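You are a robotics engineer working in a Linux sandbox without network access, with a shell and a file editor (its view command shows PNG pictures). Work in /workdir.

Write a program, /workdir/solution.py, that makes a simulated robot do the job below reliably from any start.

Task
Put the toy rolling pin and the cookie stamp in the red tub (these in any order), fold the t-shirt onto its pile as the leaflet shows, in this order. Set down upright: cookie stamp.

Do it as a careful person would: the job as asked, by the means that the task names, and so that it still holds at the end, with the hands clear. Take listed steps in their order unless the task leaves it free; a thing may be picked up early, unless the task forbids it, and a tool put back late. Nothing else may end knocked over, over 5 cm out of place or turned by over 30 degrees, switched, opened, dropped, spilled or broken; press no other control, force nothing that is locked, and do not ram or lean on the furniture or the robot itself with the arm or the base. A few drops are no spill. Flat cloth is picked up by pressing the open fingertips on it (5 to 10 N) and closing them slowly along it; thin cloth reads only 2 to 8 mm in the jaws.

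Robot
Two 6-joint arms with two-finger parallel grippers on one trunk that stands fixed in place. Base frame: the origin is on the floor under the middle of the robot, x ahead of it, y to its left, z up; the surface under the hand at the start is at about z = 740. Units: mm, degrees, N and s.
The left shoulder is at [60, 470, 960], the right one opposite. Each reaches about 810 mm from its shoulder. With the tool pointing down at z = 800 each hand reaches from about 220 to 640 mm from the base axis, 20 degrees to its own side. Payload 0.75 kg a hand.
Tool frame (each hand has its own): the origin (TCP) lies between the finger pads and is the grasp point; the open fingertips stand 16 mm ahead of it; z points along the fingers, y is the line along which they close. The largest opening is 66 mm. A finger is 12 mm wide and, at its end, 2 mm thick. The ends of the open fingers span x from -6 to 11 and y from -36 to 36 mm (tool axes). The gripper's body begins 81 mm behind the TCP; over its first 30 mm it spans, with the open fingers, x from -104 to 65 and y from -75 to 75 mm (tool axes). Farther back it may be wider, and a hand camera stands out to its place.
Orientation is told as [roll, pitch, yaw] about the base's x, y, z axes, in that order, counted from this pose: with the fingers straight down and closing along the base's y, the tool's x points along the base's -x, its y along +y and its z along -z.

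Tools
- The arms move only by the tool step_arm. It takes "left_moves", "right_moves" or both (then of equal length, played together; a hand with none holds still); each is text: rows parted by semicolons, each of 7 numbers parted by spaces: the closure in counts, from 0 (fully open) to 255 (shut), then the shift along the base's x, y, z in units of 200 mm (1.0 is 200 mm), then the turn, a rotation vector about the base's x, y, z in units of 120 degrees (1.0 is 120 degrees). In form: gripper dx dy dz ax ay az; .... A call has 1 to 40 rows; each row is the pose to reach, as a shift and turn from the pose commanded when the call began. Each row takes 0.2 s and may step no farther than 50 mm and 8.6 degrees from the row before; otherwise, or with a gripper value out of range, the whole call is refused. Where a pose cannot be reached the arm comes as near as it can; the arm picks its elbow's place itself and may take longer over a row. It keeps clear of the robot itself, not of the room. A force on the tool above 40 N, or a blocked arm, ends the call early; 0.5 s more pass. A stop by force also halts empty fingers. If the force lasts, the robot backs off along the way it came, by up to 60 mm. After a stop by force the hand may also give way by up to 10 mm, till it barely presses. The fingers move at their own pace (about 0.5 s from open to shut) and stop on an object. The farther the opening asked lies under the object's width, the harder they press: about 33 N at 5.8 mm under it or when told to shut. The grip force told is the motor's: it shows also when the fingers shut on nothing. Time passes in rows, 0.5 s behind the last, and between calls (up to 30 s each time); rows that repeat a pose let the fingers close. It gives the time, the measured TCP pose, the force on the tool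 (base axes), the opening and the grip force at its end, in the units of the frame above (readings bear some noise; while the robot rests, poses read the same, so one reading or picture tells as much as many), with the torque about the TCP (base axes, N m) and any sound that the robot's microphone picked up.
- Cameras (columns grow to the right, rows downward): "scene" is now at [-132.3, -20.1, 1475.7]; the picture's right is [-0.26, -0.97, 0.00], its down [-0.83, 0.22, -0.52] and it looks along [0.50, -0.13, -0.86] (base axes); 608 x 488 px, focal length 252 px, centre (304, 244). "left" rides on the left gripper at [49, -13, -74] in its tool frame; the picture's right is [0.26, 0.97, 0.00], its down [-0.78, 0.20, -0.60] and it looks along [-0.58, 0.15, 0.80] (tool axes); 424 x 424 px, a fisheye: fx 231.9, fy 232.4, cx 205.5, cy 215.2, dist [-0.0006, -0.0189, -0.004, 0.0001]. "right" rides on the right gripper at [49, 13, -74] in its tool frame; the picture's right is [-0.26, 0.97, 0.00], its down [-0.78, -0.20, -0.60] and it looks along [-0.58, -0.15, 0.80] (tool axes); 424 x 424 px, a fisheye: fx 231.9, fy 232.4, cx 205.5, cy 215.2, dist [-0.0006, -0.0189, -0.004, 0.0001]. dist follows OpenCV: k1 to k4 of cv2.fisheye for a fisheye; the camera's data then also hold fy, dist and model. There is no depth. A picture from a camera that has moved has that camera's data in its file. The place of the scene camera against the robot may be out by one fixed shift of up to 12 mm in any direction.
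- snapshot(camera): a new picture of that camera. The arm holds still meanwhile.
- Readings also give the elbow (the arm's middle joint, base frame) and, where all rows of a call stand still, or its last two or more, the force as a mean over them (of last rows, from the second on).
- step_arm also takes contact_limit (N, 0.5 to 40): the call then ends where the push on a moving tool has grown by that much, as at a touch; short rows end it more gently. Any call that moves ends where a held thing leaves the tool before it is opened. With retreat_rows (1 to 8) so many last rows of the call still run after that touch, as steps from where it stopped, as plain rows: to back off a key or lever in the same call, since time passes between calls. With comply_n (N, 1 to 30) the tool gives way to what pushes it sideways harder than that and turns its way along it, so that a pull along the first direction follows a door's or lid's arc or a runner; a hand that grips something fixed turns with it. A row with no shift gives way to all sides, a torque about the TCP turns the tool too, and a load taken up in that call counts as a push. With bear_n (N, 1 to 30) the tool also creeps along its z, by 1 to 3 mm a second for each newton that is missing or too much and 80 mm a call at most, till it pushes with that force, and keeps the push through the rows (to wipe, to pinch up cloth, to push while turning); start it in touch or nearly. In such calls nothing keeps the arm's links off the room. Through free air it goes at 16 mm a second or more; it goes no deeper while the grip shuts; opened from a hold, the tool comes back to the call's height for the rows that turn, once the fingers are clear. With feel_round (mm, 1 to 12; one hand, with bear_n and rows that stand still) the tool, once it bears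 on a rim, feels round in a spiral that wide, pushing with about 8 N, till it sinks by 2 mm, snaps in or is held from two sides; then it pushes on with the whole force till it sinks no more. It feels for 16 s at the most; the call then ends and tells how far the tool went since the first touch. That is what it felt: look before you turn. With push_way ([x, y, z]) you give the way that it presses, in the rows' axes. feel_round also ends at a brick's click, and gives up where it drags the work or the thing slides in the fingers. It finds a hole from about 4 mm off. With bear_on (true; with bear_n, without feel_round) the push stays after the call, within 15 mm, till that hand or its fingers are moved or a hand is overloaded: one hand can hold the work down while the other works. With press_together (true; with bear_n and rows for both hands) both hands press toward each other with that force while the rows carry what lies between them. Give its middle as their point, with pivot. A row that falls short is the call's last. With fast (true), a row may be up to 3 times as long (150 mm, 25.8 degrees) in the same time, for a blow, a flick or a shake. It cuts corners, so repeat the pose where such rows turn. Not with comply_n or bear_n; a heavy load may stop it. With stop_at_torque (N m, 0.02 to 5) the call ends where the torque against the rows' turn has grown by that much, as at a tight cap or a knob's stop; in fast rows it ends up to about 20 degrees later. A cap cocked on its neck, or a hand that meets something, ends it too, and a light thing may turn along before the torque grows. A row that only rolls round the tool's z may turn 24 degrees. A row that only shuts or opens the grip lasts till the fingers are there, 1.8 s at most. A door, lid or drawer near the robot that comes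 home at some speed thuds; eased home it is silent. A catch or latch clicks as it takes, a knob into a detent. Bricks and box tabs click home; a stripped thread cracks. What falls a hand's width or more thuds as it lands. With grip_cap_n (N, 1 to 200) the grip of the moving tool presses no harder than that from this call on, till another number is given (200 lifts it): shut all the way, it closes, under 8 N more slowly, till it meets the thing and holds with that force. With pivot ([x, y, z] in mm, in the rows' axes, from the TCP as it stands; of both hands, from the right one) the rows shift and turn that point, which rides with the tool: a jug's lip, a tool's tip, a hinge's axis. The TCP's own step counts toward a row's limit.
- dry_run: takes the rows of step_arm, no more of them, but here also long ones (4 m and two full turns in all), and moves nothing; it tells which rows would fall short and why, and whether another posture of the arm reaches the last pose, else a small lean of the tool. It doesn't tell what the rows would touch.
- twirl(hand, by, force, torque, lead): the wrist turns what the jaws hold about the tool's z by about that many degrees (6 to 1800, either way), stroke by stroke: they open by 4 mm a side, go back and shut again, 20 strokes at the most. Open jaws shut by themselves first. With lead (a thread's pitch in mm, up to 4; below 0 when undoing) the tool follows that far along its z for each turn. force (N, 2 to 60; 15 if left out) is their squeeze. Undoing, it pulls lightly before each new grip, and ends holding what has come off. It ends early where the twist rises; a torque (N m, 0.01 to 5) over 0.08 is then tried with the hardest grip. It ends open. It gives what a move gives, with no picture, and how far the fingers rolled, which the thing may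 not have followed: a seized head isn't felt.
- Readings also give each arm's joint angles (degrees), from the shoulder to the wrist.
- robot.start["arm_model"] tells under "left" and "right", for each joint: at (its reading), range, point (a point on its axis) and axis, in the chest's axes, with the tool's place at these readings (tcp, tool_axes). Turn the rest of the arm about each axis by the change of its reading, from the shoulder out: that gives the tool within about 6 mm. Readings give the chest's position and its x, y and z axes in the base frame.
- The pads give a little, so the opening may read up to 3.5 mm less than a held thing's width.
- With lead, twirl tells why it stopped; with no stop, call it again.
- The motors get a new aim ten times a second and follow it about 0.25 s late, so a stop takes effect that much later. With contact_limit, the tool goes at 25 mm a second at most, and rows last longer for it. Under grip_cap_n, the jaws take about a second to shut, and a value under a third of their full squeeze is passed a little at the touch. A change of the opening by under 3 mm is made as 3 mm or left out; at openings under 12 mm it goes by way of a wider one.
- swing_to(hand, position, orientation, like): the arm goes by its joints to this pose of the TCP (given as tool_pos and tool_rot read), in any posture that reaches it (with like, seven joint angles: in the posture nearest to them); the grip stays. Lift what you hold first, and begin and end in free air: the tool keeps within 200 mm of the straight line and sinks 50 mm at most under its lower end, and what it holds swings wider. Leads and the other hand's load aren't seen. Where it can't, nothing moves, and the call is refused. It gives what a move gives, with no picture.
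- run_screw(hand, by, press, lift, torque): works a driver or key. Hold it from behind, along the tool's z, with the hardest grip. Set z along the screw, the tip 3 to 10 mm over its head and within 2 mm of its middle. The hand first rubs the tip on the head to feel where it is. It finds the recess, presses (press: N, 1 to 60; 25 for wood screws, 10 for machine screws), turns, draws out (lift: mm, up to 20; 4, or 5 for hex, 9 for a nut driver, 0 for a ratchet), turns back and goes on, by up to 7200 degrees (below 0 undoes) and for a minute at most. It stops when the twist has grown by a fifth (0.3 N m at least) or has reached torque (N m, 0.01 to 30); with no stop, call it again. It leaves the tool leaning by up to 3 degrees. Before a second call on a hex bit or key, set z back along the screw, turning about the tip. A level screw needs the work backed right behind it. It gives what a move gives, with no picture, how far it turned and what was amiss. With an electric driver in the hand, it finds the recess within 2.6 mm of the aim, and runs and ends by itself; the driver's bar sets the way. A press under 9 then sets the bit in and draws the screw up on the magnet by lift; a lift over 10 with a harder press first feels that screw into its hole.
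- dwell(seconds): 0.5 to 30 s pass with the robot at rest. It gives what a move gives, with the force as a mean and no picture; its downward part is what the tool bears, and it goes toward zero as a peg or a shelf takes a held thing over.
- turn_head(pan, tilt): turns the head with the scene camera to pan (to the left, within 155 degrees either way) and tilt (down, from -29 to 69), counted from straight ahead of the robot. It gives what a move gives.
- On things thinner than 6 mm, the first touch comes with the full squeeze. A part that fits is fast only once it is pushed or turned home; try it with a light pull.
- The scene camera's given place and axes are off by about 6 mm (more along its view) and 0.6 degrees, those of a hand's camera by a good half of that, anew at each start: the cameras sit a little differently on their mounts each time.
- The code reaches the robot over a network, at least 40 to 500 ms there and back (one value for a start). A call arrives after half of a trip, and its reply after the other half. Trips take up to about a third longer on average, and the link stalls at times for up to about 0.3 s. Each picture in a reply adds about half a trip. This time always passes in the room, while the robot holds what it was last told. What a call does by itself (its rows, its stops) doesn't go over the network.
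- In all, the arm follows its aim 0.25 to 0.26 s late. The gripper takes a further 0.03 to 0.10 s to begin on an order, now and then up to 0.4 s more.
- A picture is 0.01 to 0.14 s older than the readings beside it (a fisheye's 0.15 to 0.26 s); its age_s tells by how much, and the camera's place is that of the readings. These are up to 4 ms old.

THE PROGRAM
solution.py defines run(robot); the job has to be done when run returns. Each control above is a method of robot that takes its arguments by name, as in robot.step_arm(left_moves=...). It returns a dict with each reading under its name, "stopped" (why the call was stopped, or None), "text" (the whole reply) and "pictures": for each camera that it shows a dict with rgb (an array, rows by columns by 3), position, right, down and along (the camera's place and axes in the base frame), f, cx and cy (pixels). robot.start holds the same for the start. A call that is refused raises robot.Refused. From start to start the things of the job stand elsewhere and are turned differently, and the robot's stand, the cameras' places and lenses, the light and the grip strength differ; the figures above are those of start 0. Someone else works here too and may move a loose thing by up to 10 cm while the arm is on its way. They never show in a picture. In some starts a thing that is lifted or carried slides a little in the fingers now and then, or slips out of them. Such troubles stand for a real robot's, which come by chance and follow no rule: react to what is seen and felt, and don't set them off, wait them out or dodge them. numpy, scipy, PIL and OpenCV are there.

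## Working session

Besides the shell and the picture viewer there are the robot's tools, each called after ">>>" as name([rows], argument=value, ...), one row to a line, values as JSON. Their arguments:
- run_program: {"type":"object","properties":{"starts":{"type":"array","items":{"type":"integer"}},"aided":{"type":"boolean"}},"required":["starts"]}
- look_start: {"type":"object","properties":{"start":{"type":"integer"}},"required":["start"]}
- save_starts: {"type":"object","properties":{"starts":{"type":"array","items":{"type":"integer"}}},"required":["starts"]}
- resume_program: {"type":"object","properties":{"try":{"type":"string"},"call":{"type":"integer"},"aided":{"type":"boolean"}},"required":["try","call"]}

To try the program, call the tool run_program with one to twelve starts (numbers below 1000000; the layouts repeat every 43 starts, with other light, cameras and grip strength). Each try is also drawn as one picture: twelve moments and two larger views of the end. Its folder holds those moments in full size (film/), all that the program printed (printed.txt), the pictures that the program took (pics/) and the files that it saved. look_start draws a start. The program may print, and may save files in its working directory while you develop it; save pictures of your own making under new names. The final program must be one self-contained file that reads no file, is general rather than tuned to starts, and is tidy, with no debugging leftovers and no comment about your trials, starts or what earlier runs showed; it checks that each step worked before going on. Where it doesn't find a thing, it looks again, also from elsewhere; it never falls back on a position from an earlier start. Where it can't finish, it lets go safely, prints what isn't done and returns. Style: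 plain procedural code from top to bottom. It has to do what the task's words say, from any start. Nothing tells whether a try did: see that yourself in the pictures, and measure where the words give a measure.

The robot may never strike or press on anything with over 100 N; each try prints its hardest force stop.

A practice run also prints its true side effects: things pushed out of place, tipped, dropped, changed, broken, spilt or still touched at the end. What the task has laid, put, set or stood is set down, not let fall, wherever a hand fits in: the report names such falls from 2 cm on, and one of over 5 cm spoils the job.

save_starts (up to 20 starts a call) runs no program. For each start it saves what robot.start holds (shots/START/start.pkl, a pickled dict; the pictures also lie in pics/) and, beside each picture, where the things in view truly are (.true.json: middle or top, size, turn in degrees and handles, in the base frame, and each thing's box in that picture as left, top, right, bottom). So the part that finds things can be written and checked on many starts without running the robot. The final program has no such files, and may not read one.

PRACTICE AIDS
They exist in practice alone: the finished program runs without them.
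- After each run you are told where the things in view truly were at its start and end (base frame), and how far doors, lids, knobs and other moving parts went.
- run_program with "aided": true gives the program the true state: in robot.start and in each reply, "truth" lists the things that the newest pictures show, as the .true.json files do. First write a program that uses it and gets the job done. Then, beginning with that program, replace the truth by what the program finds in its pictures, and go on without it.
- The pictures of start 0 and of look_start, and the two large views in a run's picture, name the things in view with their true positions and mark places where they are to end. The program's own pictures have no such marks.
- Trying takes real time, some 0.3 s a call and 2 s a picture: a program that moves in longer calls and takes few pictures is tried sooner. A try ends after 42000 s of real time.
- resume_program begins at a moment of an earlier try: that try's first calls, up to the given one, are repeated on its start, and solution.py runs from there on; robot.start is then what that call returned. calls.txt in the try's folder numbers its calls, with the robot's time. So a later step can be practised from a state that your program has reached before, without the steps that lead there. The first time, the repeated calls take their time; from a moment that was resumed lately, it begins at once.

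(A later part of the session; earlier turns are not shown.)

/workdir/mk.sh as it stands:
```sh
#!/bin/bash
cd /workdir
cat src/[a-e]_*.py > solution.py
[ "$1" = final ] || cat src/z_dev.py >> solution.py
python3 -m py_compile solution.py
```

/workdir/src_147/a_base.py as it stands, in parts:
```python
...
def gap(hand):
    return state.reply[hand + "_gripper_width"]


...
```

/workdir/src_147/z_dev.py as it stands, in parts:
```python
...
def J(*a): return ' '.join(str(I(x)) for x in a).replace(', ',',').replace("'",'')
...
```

View /workdir/runs/147_start352/film.png

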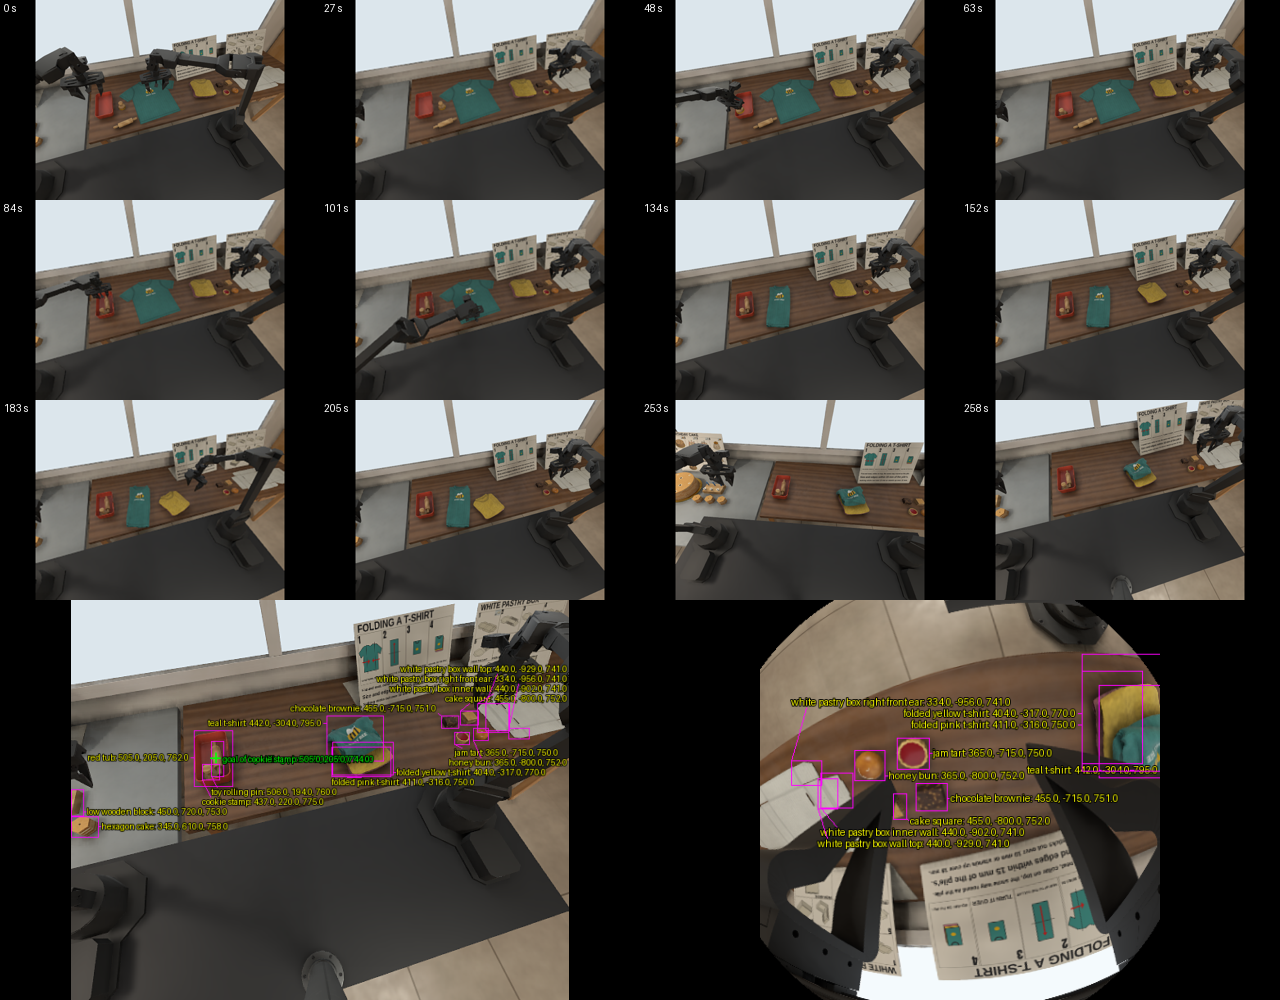

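```bash
cd /workdir && cat src/z_dev.py; cat rep.sh; cat sz.sh; sed -n 88,125p runs/147_start352/calls.txt; ls runs/147_start352 runs/147_start352/film; ls runs/147_start352/pics | tr '\n' ' '; cat off.py; cat ed.py
```

```text
# ================================================================ development harness
import os, time, traceback
def L(*a):
    with open('log.txt','a') as f: print(*a,file=f)
def I(x):
    if isinstance(x,dict): return {k[0]:I(v) for k,v in x.items()}
    if isinstance(x,str): return x
    return np.round(np.asarray(x,float)).astype(int).tolist()
def J(*a): return ' '.join(str(I(x)) for x in a).replace(', ',',').replace("'",'')
def note(*a): L('  N',J(*a))
D=SimpleNamespace(n=0,T={},t0=time.time(),m=0,ims=[])
def caller():
    return '<'.join([f.name for f in traceback.extract_stack()[::-1] if f.name not in ('caller','step_arm','play','move','go','<module>','run','<lambda>','match','snapshot','look','wrapper','real_run') and 'solution' in f.filename or f.filename=='<string>' and f.name!='<module>'][:2])
class Logged:
    def __init__(s,r): s.r=r; s.start=r.start; s.Refused=r.Refused
    def keep(s,r):
        D.n+=1
        for t in r.get('truth',[]): D.T[t['name']]=t
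        return r
    def snapshot(s,**k): return s.keep(s.r.snapshot(**k))
    def turn_head(s,**k): L('head',k); return s.keep(s.r.turn_head(**k))
    def step_arm(s,**k):
        r=s.keep(s.r.step_arm(**k)); old=state.reply; state.reply=r
        for h in HANDS:
            if h+'_moves' in k: L(f"#{D.n} {r['time_s']:.0f} [{time.time()-D.t0:.0f}] {caller()} {h[0]}",J(state.pose[h][:6],'e',read_pose(h)[:3]-here(h),'F',r[h+'_wrist_force']),'w',gap(h),J('q',r[h+'_joint angles']),'!! '+r['stopped'] if r['stopped'] else '')
        for l in r['text'].split('\n'):
            if l and not any(l.startswith(k) for k in ('time_s','left_','right_','chest','head','right joints','left joints','stopped','stops so')): L('  !>',l)
        return r
_match=match
def match(camera,image,shape,place,yaw,shift,twist,radius,blur=4):
    m=_match(camera,image,shape,place,yaw,shift,twist,radius,blur); D.m+=1
    L(f'  M{D.m} #{D.n}',caller(),J(m.place,m.yaw,'d',(m.place-place)[:2]),'fit %.2f'%m.fit)
    g=radius*1.15/100; im=np.stack([plan_view(camera,np.ascontiguousarray(camera['rgb'][...,c]),m.place,100,g) for c in(2,1,0)],-1)
    k=silhouette(camera,shape,m.place,m.yaw,100,g); im[plan_view(camera,camera['clear'],m.place,100,g)<.5]//=2; im[cv2.dilate(k,np.ones((3,3)))>k]=(255,0,255); im[98:103,100]=im[100,98:103]=255; im=im[::-1,::-1].copy()
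    cv2.putText(im,f'M{D.m} {m.fit:.2f}',(2,12),0,.45,(0,255,255),1); D.ims.append(im)
    ims=D.ims+[im*0]*(-len(D.ims)%9); cv2.imwrite('matches.png',np.vstack([np.hstack(ims[i:i+9]) for i in range(0,len(ims),9)]))
    return m
def joints(h,s):
    p,R=tool_frame(s); w=p-200*R[:,2]-SHOULDER[h]; az=heading(w); (_,e1,_),r=arm_angles(h,p,R); e1=np.radians(e1)
    f=w-306*(np.cos(e1)*unit(az)+np.sin(e1)*UP); f/=np.linalg.norm(f)
    n=unit(az+90); m=np.cross(f,R[:,2]); q6=np.degrees(np.arctan2(np.linalg.norm(m),f@R[:,2])); m/=np.linalg.norm(m)
    q5=np.degrees(np.arctan2(np.cross(n,m)@f,n@m)); q7=np.degrees(np.arctan2(np.cross(m,R[:,1])@R[:,2],m@R[:,1]))
    return az,78.8-np.degrees(e1),q5,q6,q7,r
_play=play
def play(poses,*a):
    for h,ps in poses.items():
        q=np.array([joints(h,s) for s in ps]); bad=(np.abs(q[:,4])>168)|(q[:,3]<10)|(q[:,3]>122)|(q[:,5]<130)|(np.abs(q[:,2])>100)
        if bad.any(): L('  ! wrist',caller(),h,J(q[bad.argmax()],ps[bad.argmax()]))
        sl=[slack(h,s) for s in ps]
        if min(sl)<-4: L('  ! short',caller(),h,J(min(sl),ps[np.argmin(sl)]))
    n=len(ps); ds=[apart(*[poses[h][i] if h in poses else state.pose[h] for h in HANDS]) for i in range(n)]; i=np.argmin([d.min() for d in ds])
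    if ds[i].min()<160: L('  ! near',caller(),i,n,J(ds[i].min(),np.unravel_index(ds[i].argmin(),(3,3))))
    return _play(poses,*a)
def shirt_truth(tag):
    t=D.T.get('teal t-shirt',{}); L('  T',tag,D.n,J(*[x for k in('top_z','corners','own_corners','neck') if k in t for x in(k[:3],t[k])]))
def view(tag,z=742,yaw=15):
    park('left','right'); o=trace_shirt(look('scene'),z+3).points; p=at((o.min(0)+o.max(0))/2,z)
    go('right',at(p+25*unit(yaw),z+270),yaw,-6*unit(yaw),66,step=48); c=look('right'); shirt_truth(tag)
    im=np.stack([plan_view(c,np.ascontiguousarray(c['rgb'][...,k]),p+6*UP,240,1.) for k in(2,1,0)],-1)[::-1,::-1][(20 if tag=='1' else 95):(461 if tag=='1' else 386),95:386].copy()
    im[20::50,::5]=255; im[::5,45::50]=255; cv2.imwrite(f'view_{tag}.png',im); park('right')
def side_view(tag):
    c=look('scene'); u,v=[int(x) for x in pixels(c,here('right')-90*UP)]; im=np.pad(c['rgb'][...,::-1],((60,60),(60,60),(0,0)))[v:v+120,u:u+120]
    cv2.imwrite(f'view_{tag}.png',cv2.resize(im,None,fx=2.5,fy=2.5,interpolation=cv2.INTER_CUBIC))
def pile_truth(tag):
    L('  P',tag,D.n,*[J(t['centre'],t['yaw']+90) for n,t in sorted(D.T.items()) if n.startswith('folded')])
def grade(pile):
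    o=trace_shirt(look('scene'),PILE_TOP+14).points; q=(o-pile.place)@turn(pile.yaw*UP); st=[q[abs(q[:,0]-u)<12,1] for u in(-70,-25,25,65)]
    L('  G',J('u',[q[:,0].min(),q[:,0].max()],'l',[s.max() if len(s) else 0 for s in st],'r',[s.min() if len(s) else 0 for s in st]))
    y,t=D.T.get('folded yellow t-shirt'),D.T.get('teal t-shirt')
    if y: f=lambda p:((np.array(p)-y['centre'])@turn((y['yaw']+90)*UP))[...,:2]; L('  G',J('cor',f(t['corners']),'hem',f(t['own_corners'][:2]),'neck',f(t['neck']),'top',t['top_z']))
def after(name,f,before=None):
    g=globals()[name]
    def wrapper(*a,**k):
        if before: before(*a)
        r=g(*a,**k); f(r,*a); return r
    globals()[name]=wrapper
after('calibrate',lambda r:L('  E',ERR()))
after('fetch_pile',lambda r,*a:(pile_truth('work'),L('  B',D.n,ERR())),lambda *a:pile_truth('home'))
after('fold_onto_pile',lambda r,s,p:size('3'))
after('return_pile',lambda r,*a:(pile_truth('back'),size('4')))
after('held_widths',lambda r:r is None or note('held',0,*r))
after('measure_strip',lambda r:note('folded',r.yaw,r.width,span(r.far-r.near)))
after('push_pile',lambda r,p,g,f,*a:note('push',f,p.place,p.yaw,'to',r.place,r.yaw,'goal',g.place,g.yaw))
def again(e):
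    seterr(e); wake(); PL=find_pile((380,-260),80); fold_onto_pile(measure_strip(),PL)
real_run=run
def ALL(): real_run(state.robot)
def wake():
    for h in HANDS:
        if state.pose[h][6]<12: state.pose[h][6]=0
    move({h:[way(here(h)+UP*25),way(here(h))] for h in HANDS})
def run(robot):
    begin(Logged(robot)); L(os.getcwd())
    for n in 'scene','left','right':
        if n not in state.gains: state.gains[n]=colour_gains(robot.snapshot(camera=n)['pictures'][n]['rgb'])
    for f in sorted(os.listdir('/workdir/q')):
        try: os.rename('/workdir/q/'+f,'/workdir/q_'+f); code=open('/workdir/q_'+f).read(); os.remove('/workdir/q_'+f); break
        except OSError: pass
    else: code=open('/workdir/default_job.txt').read()
    L('JOB',code)
    try: exec(code,globals())
    except Trouble as e: L('TROUBLE',e); print('TROUBLE',e)
    except Exception: L('TROUBLE',traceback.format_exc()); print(traceback.format_exc()[-400:])
def links(h,s):
    p,R=tool_frame(s); (az,e1,_),r=arm_angles(h,p,R); e1=np.radians(e1)
    return [SHOULDER[h],SHOULDER[h]+306*(np.cos(e1)*unit(az)+np.sin(e1)*UP),p-200*R[:,2],p-90*R[:,2]]
def apart(l,r):
    t=np.linspace(0,1,16)[:,None]; A,B=links('left',l),links('right',r)
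    return np.array([[np.linalg.norm((A[i]+t*(A[i+1]-A[i]))[:,None]-(B[j]+t*(B[j+1]-B[j])),axis=2).min() for j in range(3)] for i in range(3)])
def cams(tag,names=('right','left','scene')):
    ims=[]
    for n in names:
        c=look(n); im=c['rgb'][...,::-1]
        if n=='scene':
            u,v=[int(x) for x in pixels(c,here('right')-90*UP)]; im=cv2.resize(np.pad(im,((70,70),(70,70),(0,0)))[v:v+140,u:u+140],(300,300),interpolation=cv2.INTER_CUBIC)
        else: im=cv2.resize(im[::-1,::-1],(300,300),interpolation=cv2.INTER_AREA)
        ims.append(im)
    cv2.imwrite(f'cam_{tag}.png',np.vstack(ims))
def plan(tag,c=None,z=748):
    c=c or look('scene'); im=np.stack([plan_view(c,np.ascontiguousarray(c['rgb'][...,k]),at((500,-70),z),150,1.8) for k in(2,1,0)],-1)[::-1,::-1][:,50:251].copy(); cv2.imwrite(f'view_{tag}.png',im)
def profile(pile,tag='5',side=90):
    n=unit(pile.yaw+side); go('right',at(pile.place-170*n,900),pile.yaw+side,10*n,66,step=48); go('right',at(pile.place-150*n,800),None,46*n); c=look('right')
    u,z=np.meshgrid(np.arange(-125,126,1.)*np.sign(side),np.arange(850,729,-1.)); pts=at(pile.place-30*n,0)+u[...,None]*unit(pile.yaw)+z[...,None]*UP
    a,b=pixels(c,pts); cv2.imwrite(f'view_{tag}.png',cv2.remap(c['rgb'][...,::-1].copy(),a.astype(np.float32),b.astype(np.float32),cv2.INTER_CUBIC)); go('right',at(pile.place-170*n,900),None,10*n); park('right')
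_carry=carry
def carry(ways,step):
    _carry(ways,step)
    if 'fold_sides_in' in caller() and here('left')[2]>1040 and state.robot.start.get('truth') is not None:
        look('scene'); t=D.T.get('teal t-shirt',{}); l=here('left'); R=turn(heading(here('right')-l)*UP); L('  N hang',J((np.array(t['own_corners'])-at(l,740))@R))
def ERR(): return str(np.round(np.r_[state.errors['left'],state.errors['right'],state.head_error[:2]],2).tolist()).replace(' ','')
def seterr(e):
    e=np.array(e,float); state.errors=dict(zip(HANDS,e[:12].reshape(2,6))); state.head_error=at(e[12:],0)
    for h in HANDS: resync(h)
def packet(pile): return (shirt_outlines(PACKET_TOP)[0] - pile.place) * (1, 1, 0) @ turn(pile.yaw * UP)
def tuck_test(e,place=None,yaw=None):
    seterr(e); wake(); view('3',795); y=D.T.get('folded yellow t-shirt'); p=SimpleNamespace(place=np.array(place or y['centre']),yaw=yaw or y['yaw']+90)
    D.T.setdefault('folded yellow t-shirt',dict(centre=p.place,yaw=p.yaw-90))
    grade(p); square_up(SimpleNamespace(place=np.array(place),yaw=yaw) if place else p); view('4',795); grade(p); pile_truth('after')
after('tub_past_hand',lambda r,*a:L('  N stamp at spot',r[1]))
def lift_test(e,yaw,pile):
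    seterr(e); pile=SimpleNamespace(place=at(pile,768),yaw=pile[2]); along=unit(yaw)
    for h in HANDS: state.pose[h][6]=0
    l,r=here('left'),here('right'); middle,half=(l+r)/2,span(l-r)/2+5; out=[(gap('left'),gap('right'))]
    lift=[across(at(middle+o*along,CLOTH+z),yaw,half,ln) for o,z,ln in((0,40,PINCH_LEANS),(5,90,PINCH_LEANS),(10,140,CARRY_LEANS),(0,190,CARRY_LEANS),(-15,240,CARRY_LEANS))]
    for ln in lift+laying_lines(pile,half)[0]:
        move(dict(zip(HANDS,zip(ln))),45); out.append((gap('left'),gap('right')))
    L('  G',J(l,r,half),out)
def tilt_test(e):
    import pickle
    seterr(e); state.pose['left'][6]=0; p=here('left'); y=state.pose['left'][3]; c=p-7*unit(y)+9*UP; out=[]
    for t in 0,15,30,50,-15,-30:
        ln=13-t; g=c+(p-c)@turn(-t*unit(y-90)).T; g[2]=max(g[2],p[2])
        move({'left':[way(opening=46),way(),way(p+20*UP),way(g+20*UP,y,ln*unit(y)),way(g)]},step=20); close_on(TOYS['rolling pin'])
        move({'left':[way(at(g,TABLE+140)),way(at(p,TABLE+140),0,13*unit(0))]},step=30)
        if abs(t)<40: go('left',at(p,TABLE+85),step=30)
        out.append((t,look('left'),read_pose('left'))); L('  G',t,gap('left'),J(read_pose('left'),D.T.get('toy rolling pin',{}).get('centre',0)))
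        move({'left':[way(at(p,TABLE+140)),way(at(g,TABLE+140),y,ln*unit(y)),way(g+15*UP)]},step=30); go('left',g,step=8,touching=True)
    pickle.dump(out,open('tilt.pkl','wb'))
after('hangs_level',lambda r,*a:L('  G level',r))
def dangle_test(e,t,when):
    global close_on,hangs_level
    seterr(e); state.pose['left'][6]=0; release(TOYS['rolling pin']); real=close_on; n=[0]; hl=hangs_level; k=[0]
    def close_on(toy):
        n[0]+=toy.twist>0
        if n[0]==1 and toy.twist:
            p=here('left'); y=state.pose['left'][3]; c=p-7*unit(y)+9*UP; g=c+(p-c)@turn(-t*unit(y-90)).T+10*unit(y); g[2]=max(g[2],p[2])
            move({'left':[way(p+20*UP),way(g+20*UP,y,(13-t)*unit(y)),way(g)]},step=20)
        return real(toy)
    def hangs_level(toy):
        k[0]+=1; r=hl(toy); return True if k[0]<when else r
    put_toys_in_tub(); park(*HANDS)
def smooth_test(e,u=40,o0=34,z=8,force=5,n=1):
    seterr(e); wake(); view('3',795); y=D.T['folded yellow t-shirt']; p=SimpleNamespace(place=np.array(y['centre']),yaw=y['yaw']+90); grade(p)
    for _ in range(n):
        o=folded_outline(p); s=o[np.abs(o[:,0]-u)<12,1]; mid=(s.max()-FLANK+s.min())/2
        pt=at(p.place+u*unit(p.yaw)+mid*unit(p.yaw+90),PILE_TOP+z)
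        g={'right':way(pt,p.yaw,10*unit(p.yaw),o0)}
        move({'right':[g['right']+np.r_[h*UP,0,0,0,0] for h in(110,45)]},step=45); cams('a',('right',))
        low=press(g,force)['right']; cams('b',('right',))
        move({'right':[way(low)]+[way(low,opening=x) for x in np.linspace(o0,66,5)[1:]]+[way()]},step=12,pressing=True); cams('c',('right',))
        move({'right':[way(at(low,PILE_TOP+40)),way(at(low,PILE_TOP+110))]},step=25,touching=True)
    view('4',795); grade(p)
    cv2.imwrite('all.png',np.hstack([cv2.resize(cv2.imread(f),(291,291)) for f in('view_3.png','cam_a.png','cam_b.png','cam_c.png','view_4.png')]))
def scan(tag):
    import pickle
    park('left','right'); o=trace_shirt(look('scene'),PACKET_TOP).points; p=at((o.min(0)+o.max(0))/2,PACKET_TOP); cs=[]
    for du,dv in (-10,-60),(-10,0),(-10,60),(40,60),(40,0),(40,-60),(90,-60),(90,0),(90,60):
        q=at(p+du*unit(15)+dv*unit(105),915); move({'right':[way(q+20*UP,15,-6*unit(15),66),way(q)]},step=48); cs.append(look('right'))
    park('right'); pickle.dump((p,cs,dict(D.T)),open(f'scan_{tag}.pkl','wb'))
def hm_online(p,cs,g=3,half=45):
    zs=np.arange(785,840,1.); hp=[]
    for c in cs:
        l=np.log(c['rgb'].astype(np.float32).sum(2)+30); d=cv2.GaussianBlur(l,(0,0),.7)-cv2.GaussianBlur(l,(0,0),4)
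        hp.append(d/np.sqrt(cv2.GaussianBlur(d*d,(0,0),4)+1e-5))
    g,half=1.5,90; cost=[]; cl=[cv2.erode(c['clear'],np.ones((9,9))) for c in cs]
    for z in zs:
        v=np.array([plan_view(c,h,at(p,z),half,g) for c,h in zip(cs,hp)]); m=np.array([plan_view(c,k,at(p,z),half,g)>.99 for c,k in zip(cs,cl)]); n=m.sum(0)
        cost.append(cv2.GaussianBlur((((v*m).sum(0)**2-(v*v*m).sum(0))/np.maximum(n*(n-1),2)).astype('f'),(0,0),4.5))
    h=cv2.medianBlur(zs[np.argmax(cost,0)].astype('f'),5); c=cs[1]
    teal=cv2.morphologyEx((plan_view(c,tealness(c),at(p,805),half,g)>.4).astype('u1'),cv2.MORPH_CLOSE,np.ones((41,41))); inner=cv2.erode(teal,np.ones((19,19)))>0
    h=cv2.GaussianBlur(h,(0,0),3); i=np.unravel_index((h*inner).argmax(),h.shape)
    return at(p+g*(np.r_[i,0]-half),h[i]),np.median(h[inner])
def top(tag):
    import pickle
    scan(tag); p,cs,_=pickle.load(open(f'scan_{tag}.pkl','rb')); pk,med=hm_online(p,cs); y=D.T['folded yellow t-shirt']; t=D.T['teal t-shirt']
    f=lambda p:((np.array(p)-y['centre'])@turn((y['yaw']+90)*UP))[...,:2]
    L('  G',tag,J('peak',f(pk),pk[2],'med',med,'top',t['top_z'],'cor',f(t['corners']),'neck',f(t['neck']))); return pk
def PL():
    y=D.T['folded yellow t-shirt']; return SimpleNamespace(place=np.array(y['centre']),yaw=y['yaw']+90)
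def spread(pt,yaw,o0=34,o1=66,z=12,drag=0,lean=10):
    pt=at(pt,PILE_TOP+z)
    move({'right':[way(pt+h*UP,yaw,lean*outward_side('right',pt,yaw),o0) for h in(100,45)]},step=45)
    move({'right':[way(pt+14*UP),way(pt-3*UP)]},step=10,touching=True)
    move({'right':[way(pt-3*UP+drag*s,opening=o0+s*(o1-o0)) for s in(.25,.5,.75,1,1)]},step=12,pressing=True)
    move({'right':[way(at(here('right'),PILE_TOP+h)) for h in(40,110)]},step=25,touching=True)
def size(tag):
    park('left','right'); o=trace_shirt(look('scene'),800).points; p=at((o.min(0)+o.max(0))/2,796); n=D.n
    q=at(p+25*unit(15),1065); move({'right':[way(q+20*UP,15,-6*unit(15),66),way(q)]},step=48); c=look('right'); t=D.T['teal t-shirt']; pl=PL()
    k=((plan_view(c,tealness(c),p,160,1.)>.3)).astype('u1'); o=max(cv2.findContours(k,cv2.RETR_EXTERNAL,cv2.CHAIN_APPROX_NONE)[0],key=cv2.contourArea)[:,0,::-1]-160
    f=lambda p:((np.array(p)-pl.place)@turn(pl.yaw*UP))[...,:2]; w=f(p+np.c_[o,0*o[:,0]]); _,(a,b),an=cv2.minAreaRect(w.astype('f'))
    if abs(wrap(an,180))>45: a,b=b,a
    L('  S',tag,n,J('rect',a,b,wrap(an,90),'u',[w[:,0].min(),w[:,0].max()],'v',[w[:,1].min(),w[:,1].max()],'top',t['top_z'],'neck',f(t['neck']),'cor',f(t['corners'])))
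    im=np.stack([plan_view(c,np.ascontiguousarray(c['rgb'][...,k]),p,75,1.8) for k in(2,1,0)],-1)[::-1,::-1].copy(); cv2.imwrite(f'size_{tag}.png',im); park('right')
def pat2(pile,drag):
    right, left = np.percentile(folded_outline(pile)[:, 1], (12, 88)); ways=[]
    for along in 52,-5,-74:
        for aside,d in ((right+28,drag),(left-FLANK-28,-drag),((left+right-FLANK)/2,0)):
            spot = pile.place + along * unit(pile.yaw) + aside * unit(pile.yaw + 90)
            ways += [way(at(spot+s*d*unit(pile.yaw+90), PILE_TOP + height), pile.yaw, 0, 26) for height,s in ((60,0),(36,0),(20,0),(9,.3),(9,1),(9,1),(40,1),(60,1))]
    move({"right": [way(ways[0][:3] + 50 * UP, pile.yaw)] + ways}, touching=True)
def stepwise():
    global carry
    def carry(ways,step):
        n=len(ways['left'])
        for i in range(n):
            move({h:[w[i]] for h,w in ways.items()},step)
            if i in(0,1,2,3,5,6): cams(str(i))
        cv2.imwrite('all.png',np.hstack([cv2.imread(f'cam_{i}.png') for i in(0,1,2,3,5,6)]))
cd /workdir; python3 t8.py $(cd runs; ls -d $1_*)
for d in runs/$1_*; do echo -n "${d#*start} "; grep -h "N folded" $d/log.txt | tail -1 | cut -c11- | tr '\n' ' '; grep -h "^#.*pinch<fold_onto" $d/log.txt | sed 's/.* w \([0-9.]*\).*/\1/' | tr '\n' ' '; grep -h "S 3" $d/log.txt | sed 's/.*rect//; s/ top.*//' | tr '\n' '|'; grep -h "S 4" $d/log.txt | sed 's/.*rect//'; cat $d/printed.txt; done; grep -h '!!' runs/$1_*/log.txt | cut -c1-200
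#!/bin/bash
cd /workdir; for r in "$@"; do for d in runs/${r}_*; do echo ${d#runs/}; grep -hE "^  S|TROUBLE|Error|!!" $d/log.txt | cut -c1-160; done; done
python3 -c "
import cv2,glob,sys,numpy as np
ims=[cv2.imread(f) for r in sys.argv[1:] for f in sorted(glob.glob(f'runs/{r}_*/size_*.png'))]; ims+=[ims[0]*0]*(-len(ims)%min(12,len(ims)))
cv2.imwrite('v/a.png',np.vstack([np.hstack(ims[i:i+12]) for i in range(0,len(ims),12)]))" "$@"
88 177.1 s step_arm
89 178.2 s step_arm
90 183.2 s step_arm
91 187.1 s step_arm
92 187.6 s snapshot
93 192.1 s step_arm
94 193.7 s step_arm
95 194.8 s step_arm
96 195.8 s step_arm
97 200.1 s step_arm
98 203.7 s step_arm
99 204.0 s snapshot
100 204.6 s snapshot
101 208.8 s step_arm
102 209.1 s snapshot
103 209.7 s snapshot
104 211.9 s step_arm
105 214.4 s step_arm
106 218.9 s step_arm
107 221.0 s step_arm
108 222.5 s step_arm
109 228.9 s step_arm
110 233.2 s step_arm
111 236.8 s step_arm
112 238.4 s step_arm
113 239.4 s step_arm
114 240.4 s step_arm
115 245.9 s step_arm
116 249.1 s step_arm
117 249.4 s snapshot
118 251.0 s turn_head
119 251.3 s snapshot
120 253.2 s turn_head
121 253.5 s snapshot
122 255.6 s turn_head
123 255.9 s snapshot
124 257.7 s turn_head
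125 258.0 s snapshot
runs/147_start352:
calls.txt
film
film.png
pics
printed.txt
solution.py

runs/147_start352/film:
00_0s.png
01_27s.png
02_48s.png
03_63s.png
04_84s.png
05_101s.png
06_134s.png
07_152s.png
08_183s.png
09_205s.png
10_253s.png
11_258s.png
000_left.json 000_left.png 000_right.json 000_right.png 000_scene.json 000_scene.png 002_scene.json 002_scene.png 004_left.json 004_left.png 007_left.json 007_left.png 011_right.json 011_right.png 013_right.json 013_right.png 017_scene.json 017_scene.png 019_left.json 019_left.png 022_scene.json 022_scene.png 024_left.json 024_left.png 031_scene.json 031_scene.png 037_scene.json 037_scene.png 039_left.json 039_left.png 042_scene.json 042_scene.png 044_left.json 044_left.png 049_left.json 049_left.png 052_left.json 052_left.png 053_scene.json 053_scene.png 059_scene.json 059_scene.png 061_left.json 061_left.png 064_scene.json 064_scene.png 066_left.json 066_left.png 071_scene.json 071_scene.png 073_right.json 073_right.png 080_scene.json 080_scene.png 084_scene.json 084_scene.png 085_scene.json 085_scene.png 095_scene.json 095_scene.png 105_scene.json 105_scene.png 113_scene.json 113_scene.png 121_scene.json 121_scene.png 122_scene.json 122_scene.png 124_left.json 124_left.png 125_right.json 125_right.png 142_scene.json 142_scene.png 144_scene.json 144_scene.png 146_scene.json 146_scene.png 148_scene.json 148_scene.png 150_scene.json 150_scene.png import sys,json,glob,numpy as np,cv2
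import solution as S
def cam(p):
    c=json.load(open(p.replace('.png','.json'))); c={k:(np.array(v) if isinstance(v,list) else v) for k,v in c.items()}
    c['rgb']=cv2.imread(p)[...,::-1].copy(); c['gains']=S.colour_gains(cv2.imread(p[:p.rindex('/')+1]+'000'+p[p.rindex('_'):])[...,::-1]); c['clear']=np.ones(c['rgb'].shape[:2],np.float32); return c
def plan(c,centre,half=200,g=1.2,outline=None):
    im=np.stack([S.plan_view(c,np.ascontiguousarray(c['rgb'][...,k]),centre,half,g) for k in(2,1,0)],-1)
    if outline is not None:
        for p in outline[::2]:
            r,k=np.round((p-centre)[:2]/g+half).astype(int)
            if 0<=r<im.shape[0] and 0<=k<im.shape[1]: im[r,k]=(255,0,255)
    return im[::-1,::-1].copy()
def sub(p,*pairs):
    p='/workdir/src/'+p; s=open(p).read()
    for a,b in zip(pairs[::2],pairs[1::2]):
        assert s.count(a)==1,(a,s.count(a)); s=s.replace(a,b)
    open(p,'w').write(s)
def between(p,a,b,new):
    p='/workdir/src/'+p; s=open(p).read(); i=s.index(a); j=s.index(b,i) if b else len(s)
    open(p,'w').write(s[:i]+new+s[j:])
```

View /workdir/v/a.png

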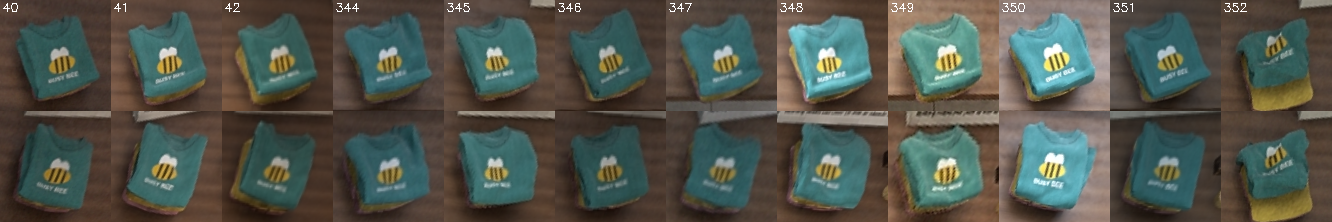

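```bash
cd /workdir && ./mk.sh && cat default_job.txt; echo "print(robot.start['text'] if 0 else state.reply['text']); print(state.reply['stopped']); cams('a')" > q/j1
```

```text
ALL()
```

>>> resume_program(try="147_start352", call=106, aided=true)

```text
start 352: the program ran to its end; ended at 222 s after 6 calls; force stops 0; side effects: kid pile was pushed out of place; kid tee is still touched; picture: runs/148_start352/film.png
truly, at the start (base frame, mm): toy rolling pin middle [320.0, 84.0, 756.0], turned -79.0 degrees; kid tub top [505.0, 210.0, 744.0], turned -90.0 degrees; cookie stamp middle [463.0, 95.0, 771.0], turned -94.0 degrees; teal t-shirt middle [505.0, -140.0, 742.0], its own corners (two of the hem, then the upper outer ends) [[287.0, -7.0, 742.0], [314.0, -307.0, 743.0], [626.0, -360.0, 743.0], [586.0, 99.0, 743.0]], the middle of its top edge [684.0, -124.0, 742.0], 100% lying open; red tub middle [505.0, 210.0, 762.0], turned -90.0 degrees
truly, at the end (base frame, mm): toy rolling pin middle [506.0, 194.0, 760.0], turned 4.0 degrees; cookie stamp middle [437.0, 220.0, 775.0], turned -83.0 degrees; teal t-shirt middle [429.0, -209.0, 839.0], its own corners (two of the hem, then the upper outer ends) [[452.0, -168.0, 782.0], [487.0, -238.0, 775.0], [443.0, -201.0, 788.0], [464.0, -219.0, 790.0]], the middle of its top edge [480.0, -203.0, 751.0], 15% lying open; folded yellow t-shirt middle [370.0, -228.0, 770.0], turned -72.0 degrees; folded pink t-shirt middle [378.0, -228.0, 750.0], turned -73.0 degrees; red tub middle [505.0, 205.0, 762.0], turned -90.0 degrees
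truly, parts that move: white pastry box inner wall turns from 90 (shut) to 0 (open) degrees: 0 at the start, 0 to 0 on the way, 0 at the end; white pastry box right front ear turns from 90 (shut) to 0 (open) degrees: -0 at the start, -0 to -0 on the way, -0 at the end; white pastry box wall top turns from 90 (shut) to 0 (open) degrees: -0 at the start, -0 to -0 on the way, -0 at the end; white pastry box front wall turns from 90 (shut) to 0 (open) degrees: -0 at the start, -0 to -0 on the way, -0 at the end; white pastry box left front ear turns from 90 (shut) to 0 (open) degrees: -0 at the start, -0 to -0 on the way, -0 at the end
time_s: 218.9
left_tool_pos: [398.8, -162.6, 923.5]
left_tool_rot: [0.3, -41.3, -71.1]
left_wrist_force: [-5.1, 8.9, -0.1]
left_torque: [-0.13, -0.07, 0.01]
left_gripper_width: 6.2
left_grip_force: 9.9
left_joint angles: [59.8, 59.0, 0.0, 29.0, 9.1, 51.5, -14.2]
left_elbow: [205.0, 220.8, 1063.2]
right_tool_pos: [427.8, -250.7, 936.2]
right_tool_rot: [-1.3, 30.3, -70.4]
right_wrist_force: [6.1, 5.9, -0.4]
right_torque: [0.01, 0.16, 0.06]
right_gripper_width: 6.7
right_grip_force: 6.1
right_joint angles: [17.2, 18.0, 0.0, 95.3, 31.9, 72.5, 75.9]
right_elbow: [202.0, -426.0, 1227.1]
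left joints allow a turn about the tool's z of: [160.0, -190.0]
right joints allow a turn about the tool's z of: [100.0, -250.0]
chest position: [0.0, 0.1, 960.2]
chest axes: [[1.0, 0.0, 0.0], [0.0, 1.0, 0.0], [0.0, 0.0, 1.0]]
head pan, tilt: [-16.4, 51.9]
None
```

```bash
cd /workdir && echo "print(state.reply['text']); print(state.reply['stopped']); cams('a')" > q/j1; for s in 351 350; do grep -n "" runs/147_start$s/calls.txt | awk '{print $2, $4}' | awk 'NR>1{printf "%d:%.1f%s ", NR, $1-p, substr($2,2,1)} {p=$1}'; echo; done;  grep -n "" runs/147_start352/calls.txt | awk '{print $2, $4}' | awk 'NR>1{printf "%d:%.1f%s ", NR, $1-p, substr($2,2,1)} {p=$1}'
```

```text
2:0.0n 3:3.6t 4:0.1n 5:3.3t 6:0.1n 7:3.2t 8:3.4t 9:0.1n 10:3.9t 11:0.1n 12:3.5t 13:1.9t 14:0.0n 15:3.0t 16:0.1n 17:2.7t 18:0.1n 19:3.1t 20:0.1n 21:1.5t 22:1.6t 23:1.4t 24:1.7t 25:0.1n 26:1.6t 27:1.2t 28:2.2t 29:2.3t 30:0.1n 31:3.0t 32:0.1n 33:2.5t 34:0.0n 35:3.7t 36:0.1n 37:1.5t 38:1.7t 39:3.0t 40:0.1n 41:2.2t 42:0.1n 43:0.3n 44:2.0t 45:1.2t 46:3.0t 47:2.4t 48:0.1n 49:3.0t 50:0.1n 51:2.7t 52:0.0n 53:4.0t 54:0.1n 55:2.2t 56:2.3t 57:1.4t 58:0.1n 59:3.9t 60:0.1n 61:2.4t 62:2.2t 63:5.1t 64:5.6t 65:0.1n 66:5.8t 67:5.6t 68:0.1n 69:5.8t 70:5.5t 71:0.1n 72:2.6t 73:3.9t 74:0.1n 75:0.2n 76:3.0t 77:1.5t 78:0.8t 79:4.5t 80:3.0t 81:0.1n 82:3.5t 83:1.4t 84:0.9t 85:4.8t 86:3.4t 87:0.1n 88:4.0t 89:1.5t 90:0.8t 91:4.0t 92:3.6t 93:0.1n 94:4.2t 95:1.4t 96:0.8t 97:4.0t 98:3.6t 99:0.1n 100:0.3n 101:4.3t 102:0.1n 103:0.2n 104:2.7t 105:2.2t 106:4.3t 107:2.5t 108:2.6t 109:3.4t 110:0.1n 111:8.9t 112:8.7t 113:2.0t 114:2.9t 115:0.1n 116:3.5t 117:1.4t 118:0.8t 119:5.2t 120:3.0t 121:0.1n 122:3.6t 123:1.4t 124:0.8t 125:5.2t 126:3.2t 127:0.1n 128:3.6t 129:1.4t 130:0.8t 131:5.2t 132:3.2t 133:0.1n 134:3.6t 135:1.4t 136:0.8t 137:5.2t 138:3.8t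 139:0.1n 
2:0.1n 3:3.6t 4:0.2n 5:3.3t 6:0.2n 7:3.4t 8:3.6t 9:0.1n 10:4.0t 11:0.1n 12:3.4t 13:2.0t 14:0.1n 15:3.1t 16:0.2n 17:2.6t 18:0.2n 19:3.3t 20:0.2n 21:1.6t 22:1.7t 23:1.5t 24:1.8t 25:0.2n 26:1.7t 27:1.3t 28:1.7t 29:2.3t 30:0.2n 31:3.0t 32:0.2n 33:2.7t 34:0.2n 35:3.9t 36:0.2n 37:1.7t 38:2.1t 39:3.1t 40:0.3n 41:2.3t 42:0.1n 43:0.4n 44:2.1t 45:1.3t 46:1.9t 47:2.5t 48:0.1n 49:3.1t 50:0.2n 51:2.7t 52:0.2n 53:3.8t 54:0.1n 55:2.4t 56:2.3t 57:1.3t 58:0.1n 59:4.3t 60:0.2n 61:2.3t 62:2.3t 63:5.1t 64:5.7t 65:0.1n 66:2.7t 67:3.7t 68:0.2n 69:0.3n 70:3.2t 71:1.4t 72:0.9t 73:5.1t 74:3.5t 75:0.2n 76:3.9t 77:1.4t 78:0.9t 79:5.0t 80:3.7t 81:0.2n 82:4.3t 83:1.4t 84:0.9t 85:4.1t 86:3.7t 87:0.1n 88:4.1t 89:1.5t 90:0.9t 91:4.2t 92:3.7t 93:0.2n 94:0.3n 95:4.4t 96:0.1n 97:0.4n 98:2.6t 99:2.3t 100:4.1t 101:2.5t 102:2.6t 103:3.8t 104:0.1n 105:9.0t 106:8.6t 107:2.1t 108:3.0t 109:0.2n 110:3.6t 111:1.5t 112:5.3t 113:3.1t 114:0.2n 115:3.5t 116:1.5t 117:0.9t 118:5.3t 119:3.0t 120:0.2n 121:3.5t 122:1.5t 123:0.8t 124:4.8t 125:3.3t 126:0.1n 127:3.7t 128:1.5t 129:0.9t 130:4.5t 131:3.7t 132:0.1n 
2:0.3n 3:3.8t 4:0.3n 5:3.5t 6:0.3n 7:4.0t 8:3.5t 9:0.3n 10:4.2t 11:0.4n 12:3.6t 13:2.0t 14:0.4n 15:3.3t 16:0.3n 17:3.1t 18:0.3n 19:3.4t 20:0.3n 21:1.6t 22:1.8t 23:1.6t 24:1.9t 25:0.3n 26:1.9t 27:1.4t 28:2.5t 29:2.3t 30:0.3n 31:3.5t 32:0.3n 33:2.9t 34:0.3n 35:4.0t 36:0.3n 37:1.7t 38:1.8t 39:3.1t 40:0.3n 41:2.7t 42:0.4n 43:0.7n 44:2.3t 45:1.5t 46:2.2t 47:2.7t 48:0.3n 49:3.3t 50:0.3n 51:3.0t 52:0.4n 53:4.1t 54:0.3n 55:2.6t 56:2.5t 57:1.4t 58:0.3n 59:4.4t 60:0.4n 61:2.4t 62:2.5t 63:5.7t 64:5.9t 65:0.3n 66:2.9t 67:4.1t 68:0.3n 69:0.6n 70:3.8t 71:1.7t 72:1.0t 73:1.0t 74:1.0t 75:4.7t 76:3.4t 77:0.3n 78:4.2t 79:1.6t 80:1.0t 81:1.0t 82:1.1t 83:5.0t 84:3.9t 85:0.3n 86:4.6t 87:1.6t 88:1.0t 89:1.1t 90:5.0t 91:3.9t 92:0.5n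 93:4.5t 94:1.6t 95:1.1t 96:1.0t 97:4.3t 98:3.6t 99:0.3n 100:0.6n 101:4.2t 102:0.3n 103:0.6n 104:2.2t 105:2.5t 106:4.5t 107:2.1t 108:1.5t 109:6.4t 110:4.3t 111:3.6t 112:1.6t 113:1.0t 114:1.0t 115:5.5t 116:3.2t 117:0.3n 118:1.6u 119:0.3n 120:1.9u 121:0.3n 122:2.1u 123:0.3n 124:1.8u 125:0.3n 
```

>>> resume_program(try="147_start352", call=107, aided=true)

```text
start 352: the program ran to its end; ended at 224 s after 6 calls; force stops 0; side effects: kid pile was pushed out of place; kid tee is still touched; picture: runs/149_start352/film.png
truly, at the start (base frame, mm): toy rolling pin middle [320.0, 84.0, 756.0], turned -79.0 degrees; kid tub top [505.0, 210.0, 744.0], turned -90.0 degrees; cookie stamp middle [463.0, 95.0, 771.0], turned -94.0 degrees; teal t-shirt middle [505.0, -140.0, 742.0], its own corners (two of the hem, then the upper outer ends) [[287.0, -7.0, 742.0], [314.0, -307.0, 743.0], [626.0, -360.0, 743.0], [586.0, 99.0, 743.0]], the middle of its top edge [684.0, -124.0, 742.0], 100% lying open; red tub middle [505.0, 210.0, 762.0], turned -90.0 degrees
truly, at the end (base frame, mm): toy rolling pin middle [506.0, 194.0, 760.0], turned 4.0 degrees; teal t-shirt middle [408.0, -208.0, 807.0], its own corners (two of the hem, then the upper outer ends) [[452.0, -165.0, 783.0], [482.0, -240.0, 778.0], [442.0, -199.0, 791.0], [461.0, -217.0, 790.0]], the middle of its top edge [482.0, -198.0, 743.0], 21% lying open; folded yellow t-shirt middle [370.0, -228.0, 770.0], turned -72.0 degrees; folded pink t-shirt middle [378.0, -228.0, 750.0], turned -73.0 degrees; red tub middle [505.0, 205.0, 762.0], turned -90.0 degrees
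time_s: 221.0
left_tool_pos: [358.2, -167.9, 864.8]
left_tool_rot: [-1.3, -36.8, -70.0]
left_wrist_force: [-0.5, 2.0, 0.4]
left_torque: [0.01, 0.02, 0.0]
left_gripper_width: 6.2
left_grip_force: 9.8
left_joint angles: [63.5, 59.2, 0.0, 38.0, 7.2, 46.6, -10.3]
left_elbow: [189.0, 211.8, 1062.2]
right_tool_pos: [392.5, -278.0, 887.8]
right_tool_rot: [-1.1, 29.7, -71.0]
right_wrist_force: [0.5, -0.5, 0.3]
right_torque: [0.05, 0.04, -0.01]
right_gripper_width: 0.0
right_grip_force: 19.2
right_joint angles: [15.1, 15.2, 0.0, 109.9, 33.7, 62.9, 68.0]
right_elbow: [191.0, -434.0, 1234.1]
left joints allow a turn about the tool's z of: [160.0, -180.0]
right joints allow a turn about the tool's z of: [100.0, -240.0]
chest position: [0.0, 0.1, 960.2]
chest axes: [[1.0, 0.0, 0.0], [0.0, 1.0, 0.0], [0.0, 0.0, 1.0]]
head pan, tilt: [-16.4, 51.9]
stopped in row 4 (right hand): the held thing left the tool; the commanded pose is now the measured one
stopped in row 4 (right hand): the held thing left the tool; the commanded pose is now the measured one
```

```bash
cd /workdir && ls q; grep -H "left the tool" runs/*/log.txt | grep -v '!>' | sed 's/log.txt//' | awk '{print $1, $4, $5, $6,$(NF-16)}' | sort -t/ -k2 -n | tail -40; ls -d runs/*/log.txt | wc -l; python3 - <<'E'
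import re
s=open('/workdir/src/z_dev.py').read()
s=s.replace("'w',gap(h),J('q'","'w',gap(h),'g',r[h+'_grip_force'],J('q'")
open('/workdir/src/z_dev.py','w').write(s)
E
./mk.sh
```

```text
runs/007_start4/:#16 l cmd [513, 5
runs/008_start10/:#44 pinch l cmd 5
runs/008_start10/:#44 pinch r cmd 5
runs/009_start24/:#13 l cmd [519,154,795,9,15,2] 5
runs/015_start21/:#11 l cmd [569,100,795,9,15,2] 6
runs/021_start19/:#28 close_on<pick l [306,-27,772,-64,6,-12] 3
runs/021_start19/:#59 close_on<pick l [308,-55,772,-65,6,-12] 4
runs/021_start19/:#7 close_on<pick l [308,3,772,-62,6,-11] 4
runs/021_start19/:#80 close_on<pick l [308,-66,772,-65,6,-12] 3
runs/021_start19/:#81 close_on<pick l [306,-66,769,-65,5,-12] 4
runs/023_start19/:#32 close_on l [307,-13,772,-62,6,-11] 3
runs/024_start1/:#23 set_in_tub<put_toys_in_tub l [270,175,825,-102,-3,-13] 3
runs/024_start11/:#24 set_in_tub<put_toys_in_tub l [469,146,825,4,10,1] 11
runs/025_start1/:#22 set_in_tub<put_toys_in_tub l [461,243,825,5,0,0] 14
runs/030_start21/:#28 set_in_tub<put_toys_in_tub l [562,94,825,-1,14,-1] 5
runs/036_start3/:#26 set_in_tub<put_toys_in_tub l [561,139,825,2,13,1] 6
runs/045_start9/:#26 set_in_tub<put_toys_in_tub l [455,239,825,1,13,0] 4
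runs/047_start11/:#38 set_in_tub<put_toys_in_tub l [549,145,825,3,13,1] 14
runs/103_start242/:#17 tilt_test l [354,119,880,0,13,0] 5
runs/135_start306/:#39 carry_to_tub<put_toys_in_tub l [347,74,825,3,13,1] 6
347
```

>>> run_program(starts=[352], aided=true)

```text
start 352: the program ran to its end; ended at 392 s after 174 calls; force stops 0; side effects: none; picture: runs/150_start352/film.png
truly, at the start (base frame, mm): toy rolling pin middle [320.0, 84.0, 756.0], turned -79.0 degrees; kid tub top [505.0, 210.0, 744.0], turned -90.0 degrees; cookie stamp middle [463.0, 95.0, 771.0], turned -94.0 degrees; teal t-shirt middle [505.0, -140.0, 742.0], its own corners (two of the hem, then the upper outer ends) [[287.0, -7.0, 742.0], [314.0, -307.0, 743.0], [626.0, -360.0, 743.0], [586.0, 99.0, 743.0]], the middle of its top edge [684.0, -124.0, 742.0], 100% lying open; red tub middle [505.0, 210.0, 762.0], turned -90.0 degrees
truly, at the end (base frame, mm): toy rolling pin middle [508.0, 191.0, 760.0], turned 4.0 degrees; kid tub top [505.0, 205.0, 744.0], turned -90.0 degrees; cookie stamp middle [438.0, 218.0, 775.0], turned -83.0 degrees; teal t-shirt middle [457.0, -546.0, 793.0], its own corners (two of the hem, then the upper outer ends) [[539.0, -534.0, 784.0], [536.0, -606.0, 788.0], [509.0, -532.0, 791.0], [494.0, -590.0, 800.0]], the middle of its top edge [555.0, -550.0, 782.0], 28% lying open; jam tart middle [365.0, -715.0, 750.0], turned -90.0 degrees; folded yellow t-shirt middle [466.0, -539.0, 770.0], turned -99.0 degrees; hexagon cake middle [345.0, 610.0, 758.0], turned -90.0 degrees; chocolate brownie middle [455.0, -715.0, 751.0], turned -95.0 degrees; honey bun middle [365.0, -800.0, 752.0], turned -90.0 degrees; folded pink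 t-shirt middle [469.0, -545.0, 750.0], turned -99.0 degrees; cake square middle [455.0, -800.0, 752.0], turned -86.0 degrees; red tub middle [505.0, 205.0, 762.0], turned -90.0 degrees; low wooden block middle [450.0, 720.0, 753.0], turned -90.0 degrees; white pastry box inner wall middle [440.0, -902.0, 741.0], turned to 0.0 degrees (shut 90.0, open 0.0); white pastry box right front ear middle [334.0, -956.0, 741.0], turned to -0.0 degrees (shut 90.0, open 0.0); white pastry box wall top middle [440.0, -929.0, 741.0], turned to -0.0 degrees (shut 90.0, open 0.0)
truly, parts that move: white pastry box inner wall turns from 90 (shut) to 0 (open) degrees: 0 at the start, 0 to 0 on the way, 0 at the end; white pastry box right front ear turns from 90 (shut) to 0 (open) degrees: -0 at the start, -0 to -0 on the way, -0 at the end; white pastry box wall top turns from 90 (shut) to 0 (open) degrees: -0 at the start, -0 to -0 on the way, -0 at the end; white pastry box front wall turns from 90 (shut) to 0 (open) degrees: -0 at the start, -0 to -0 on the way, -0 at the end
```

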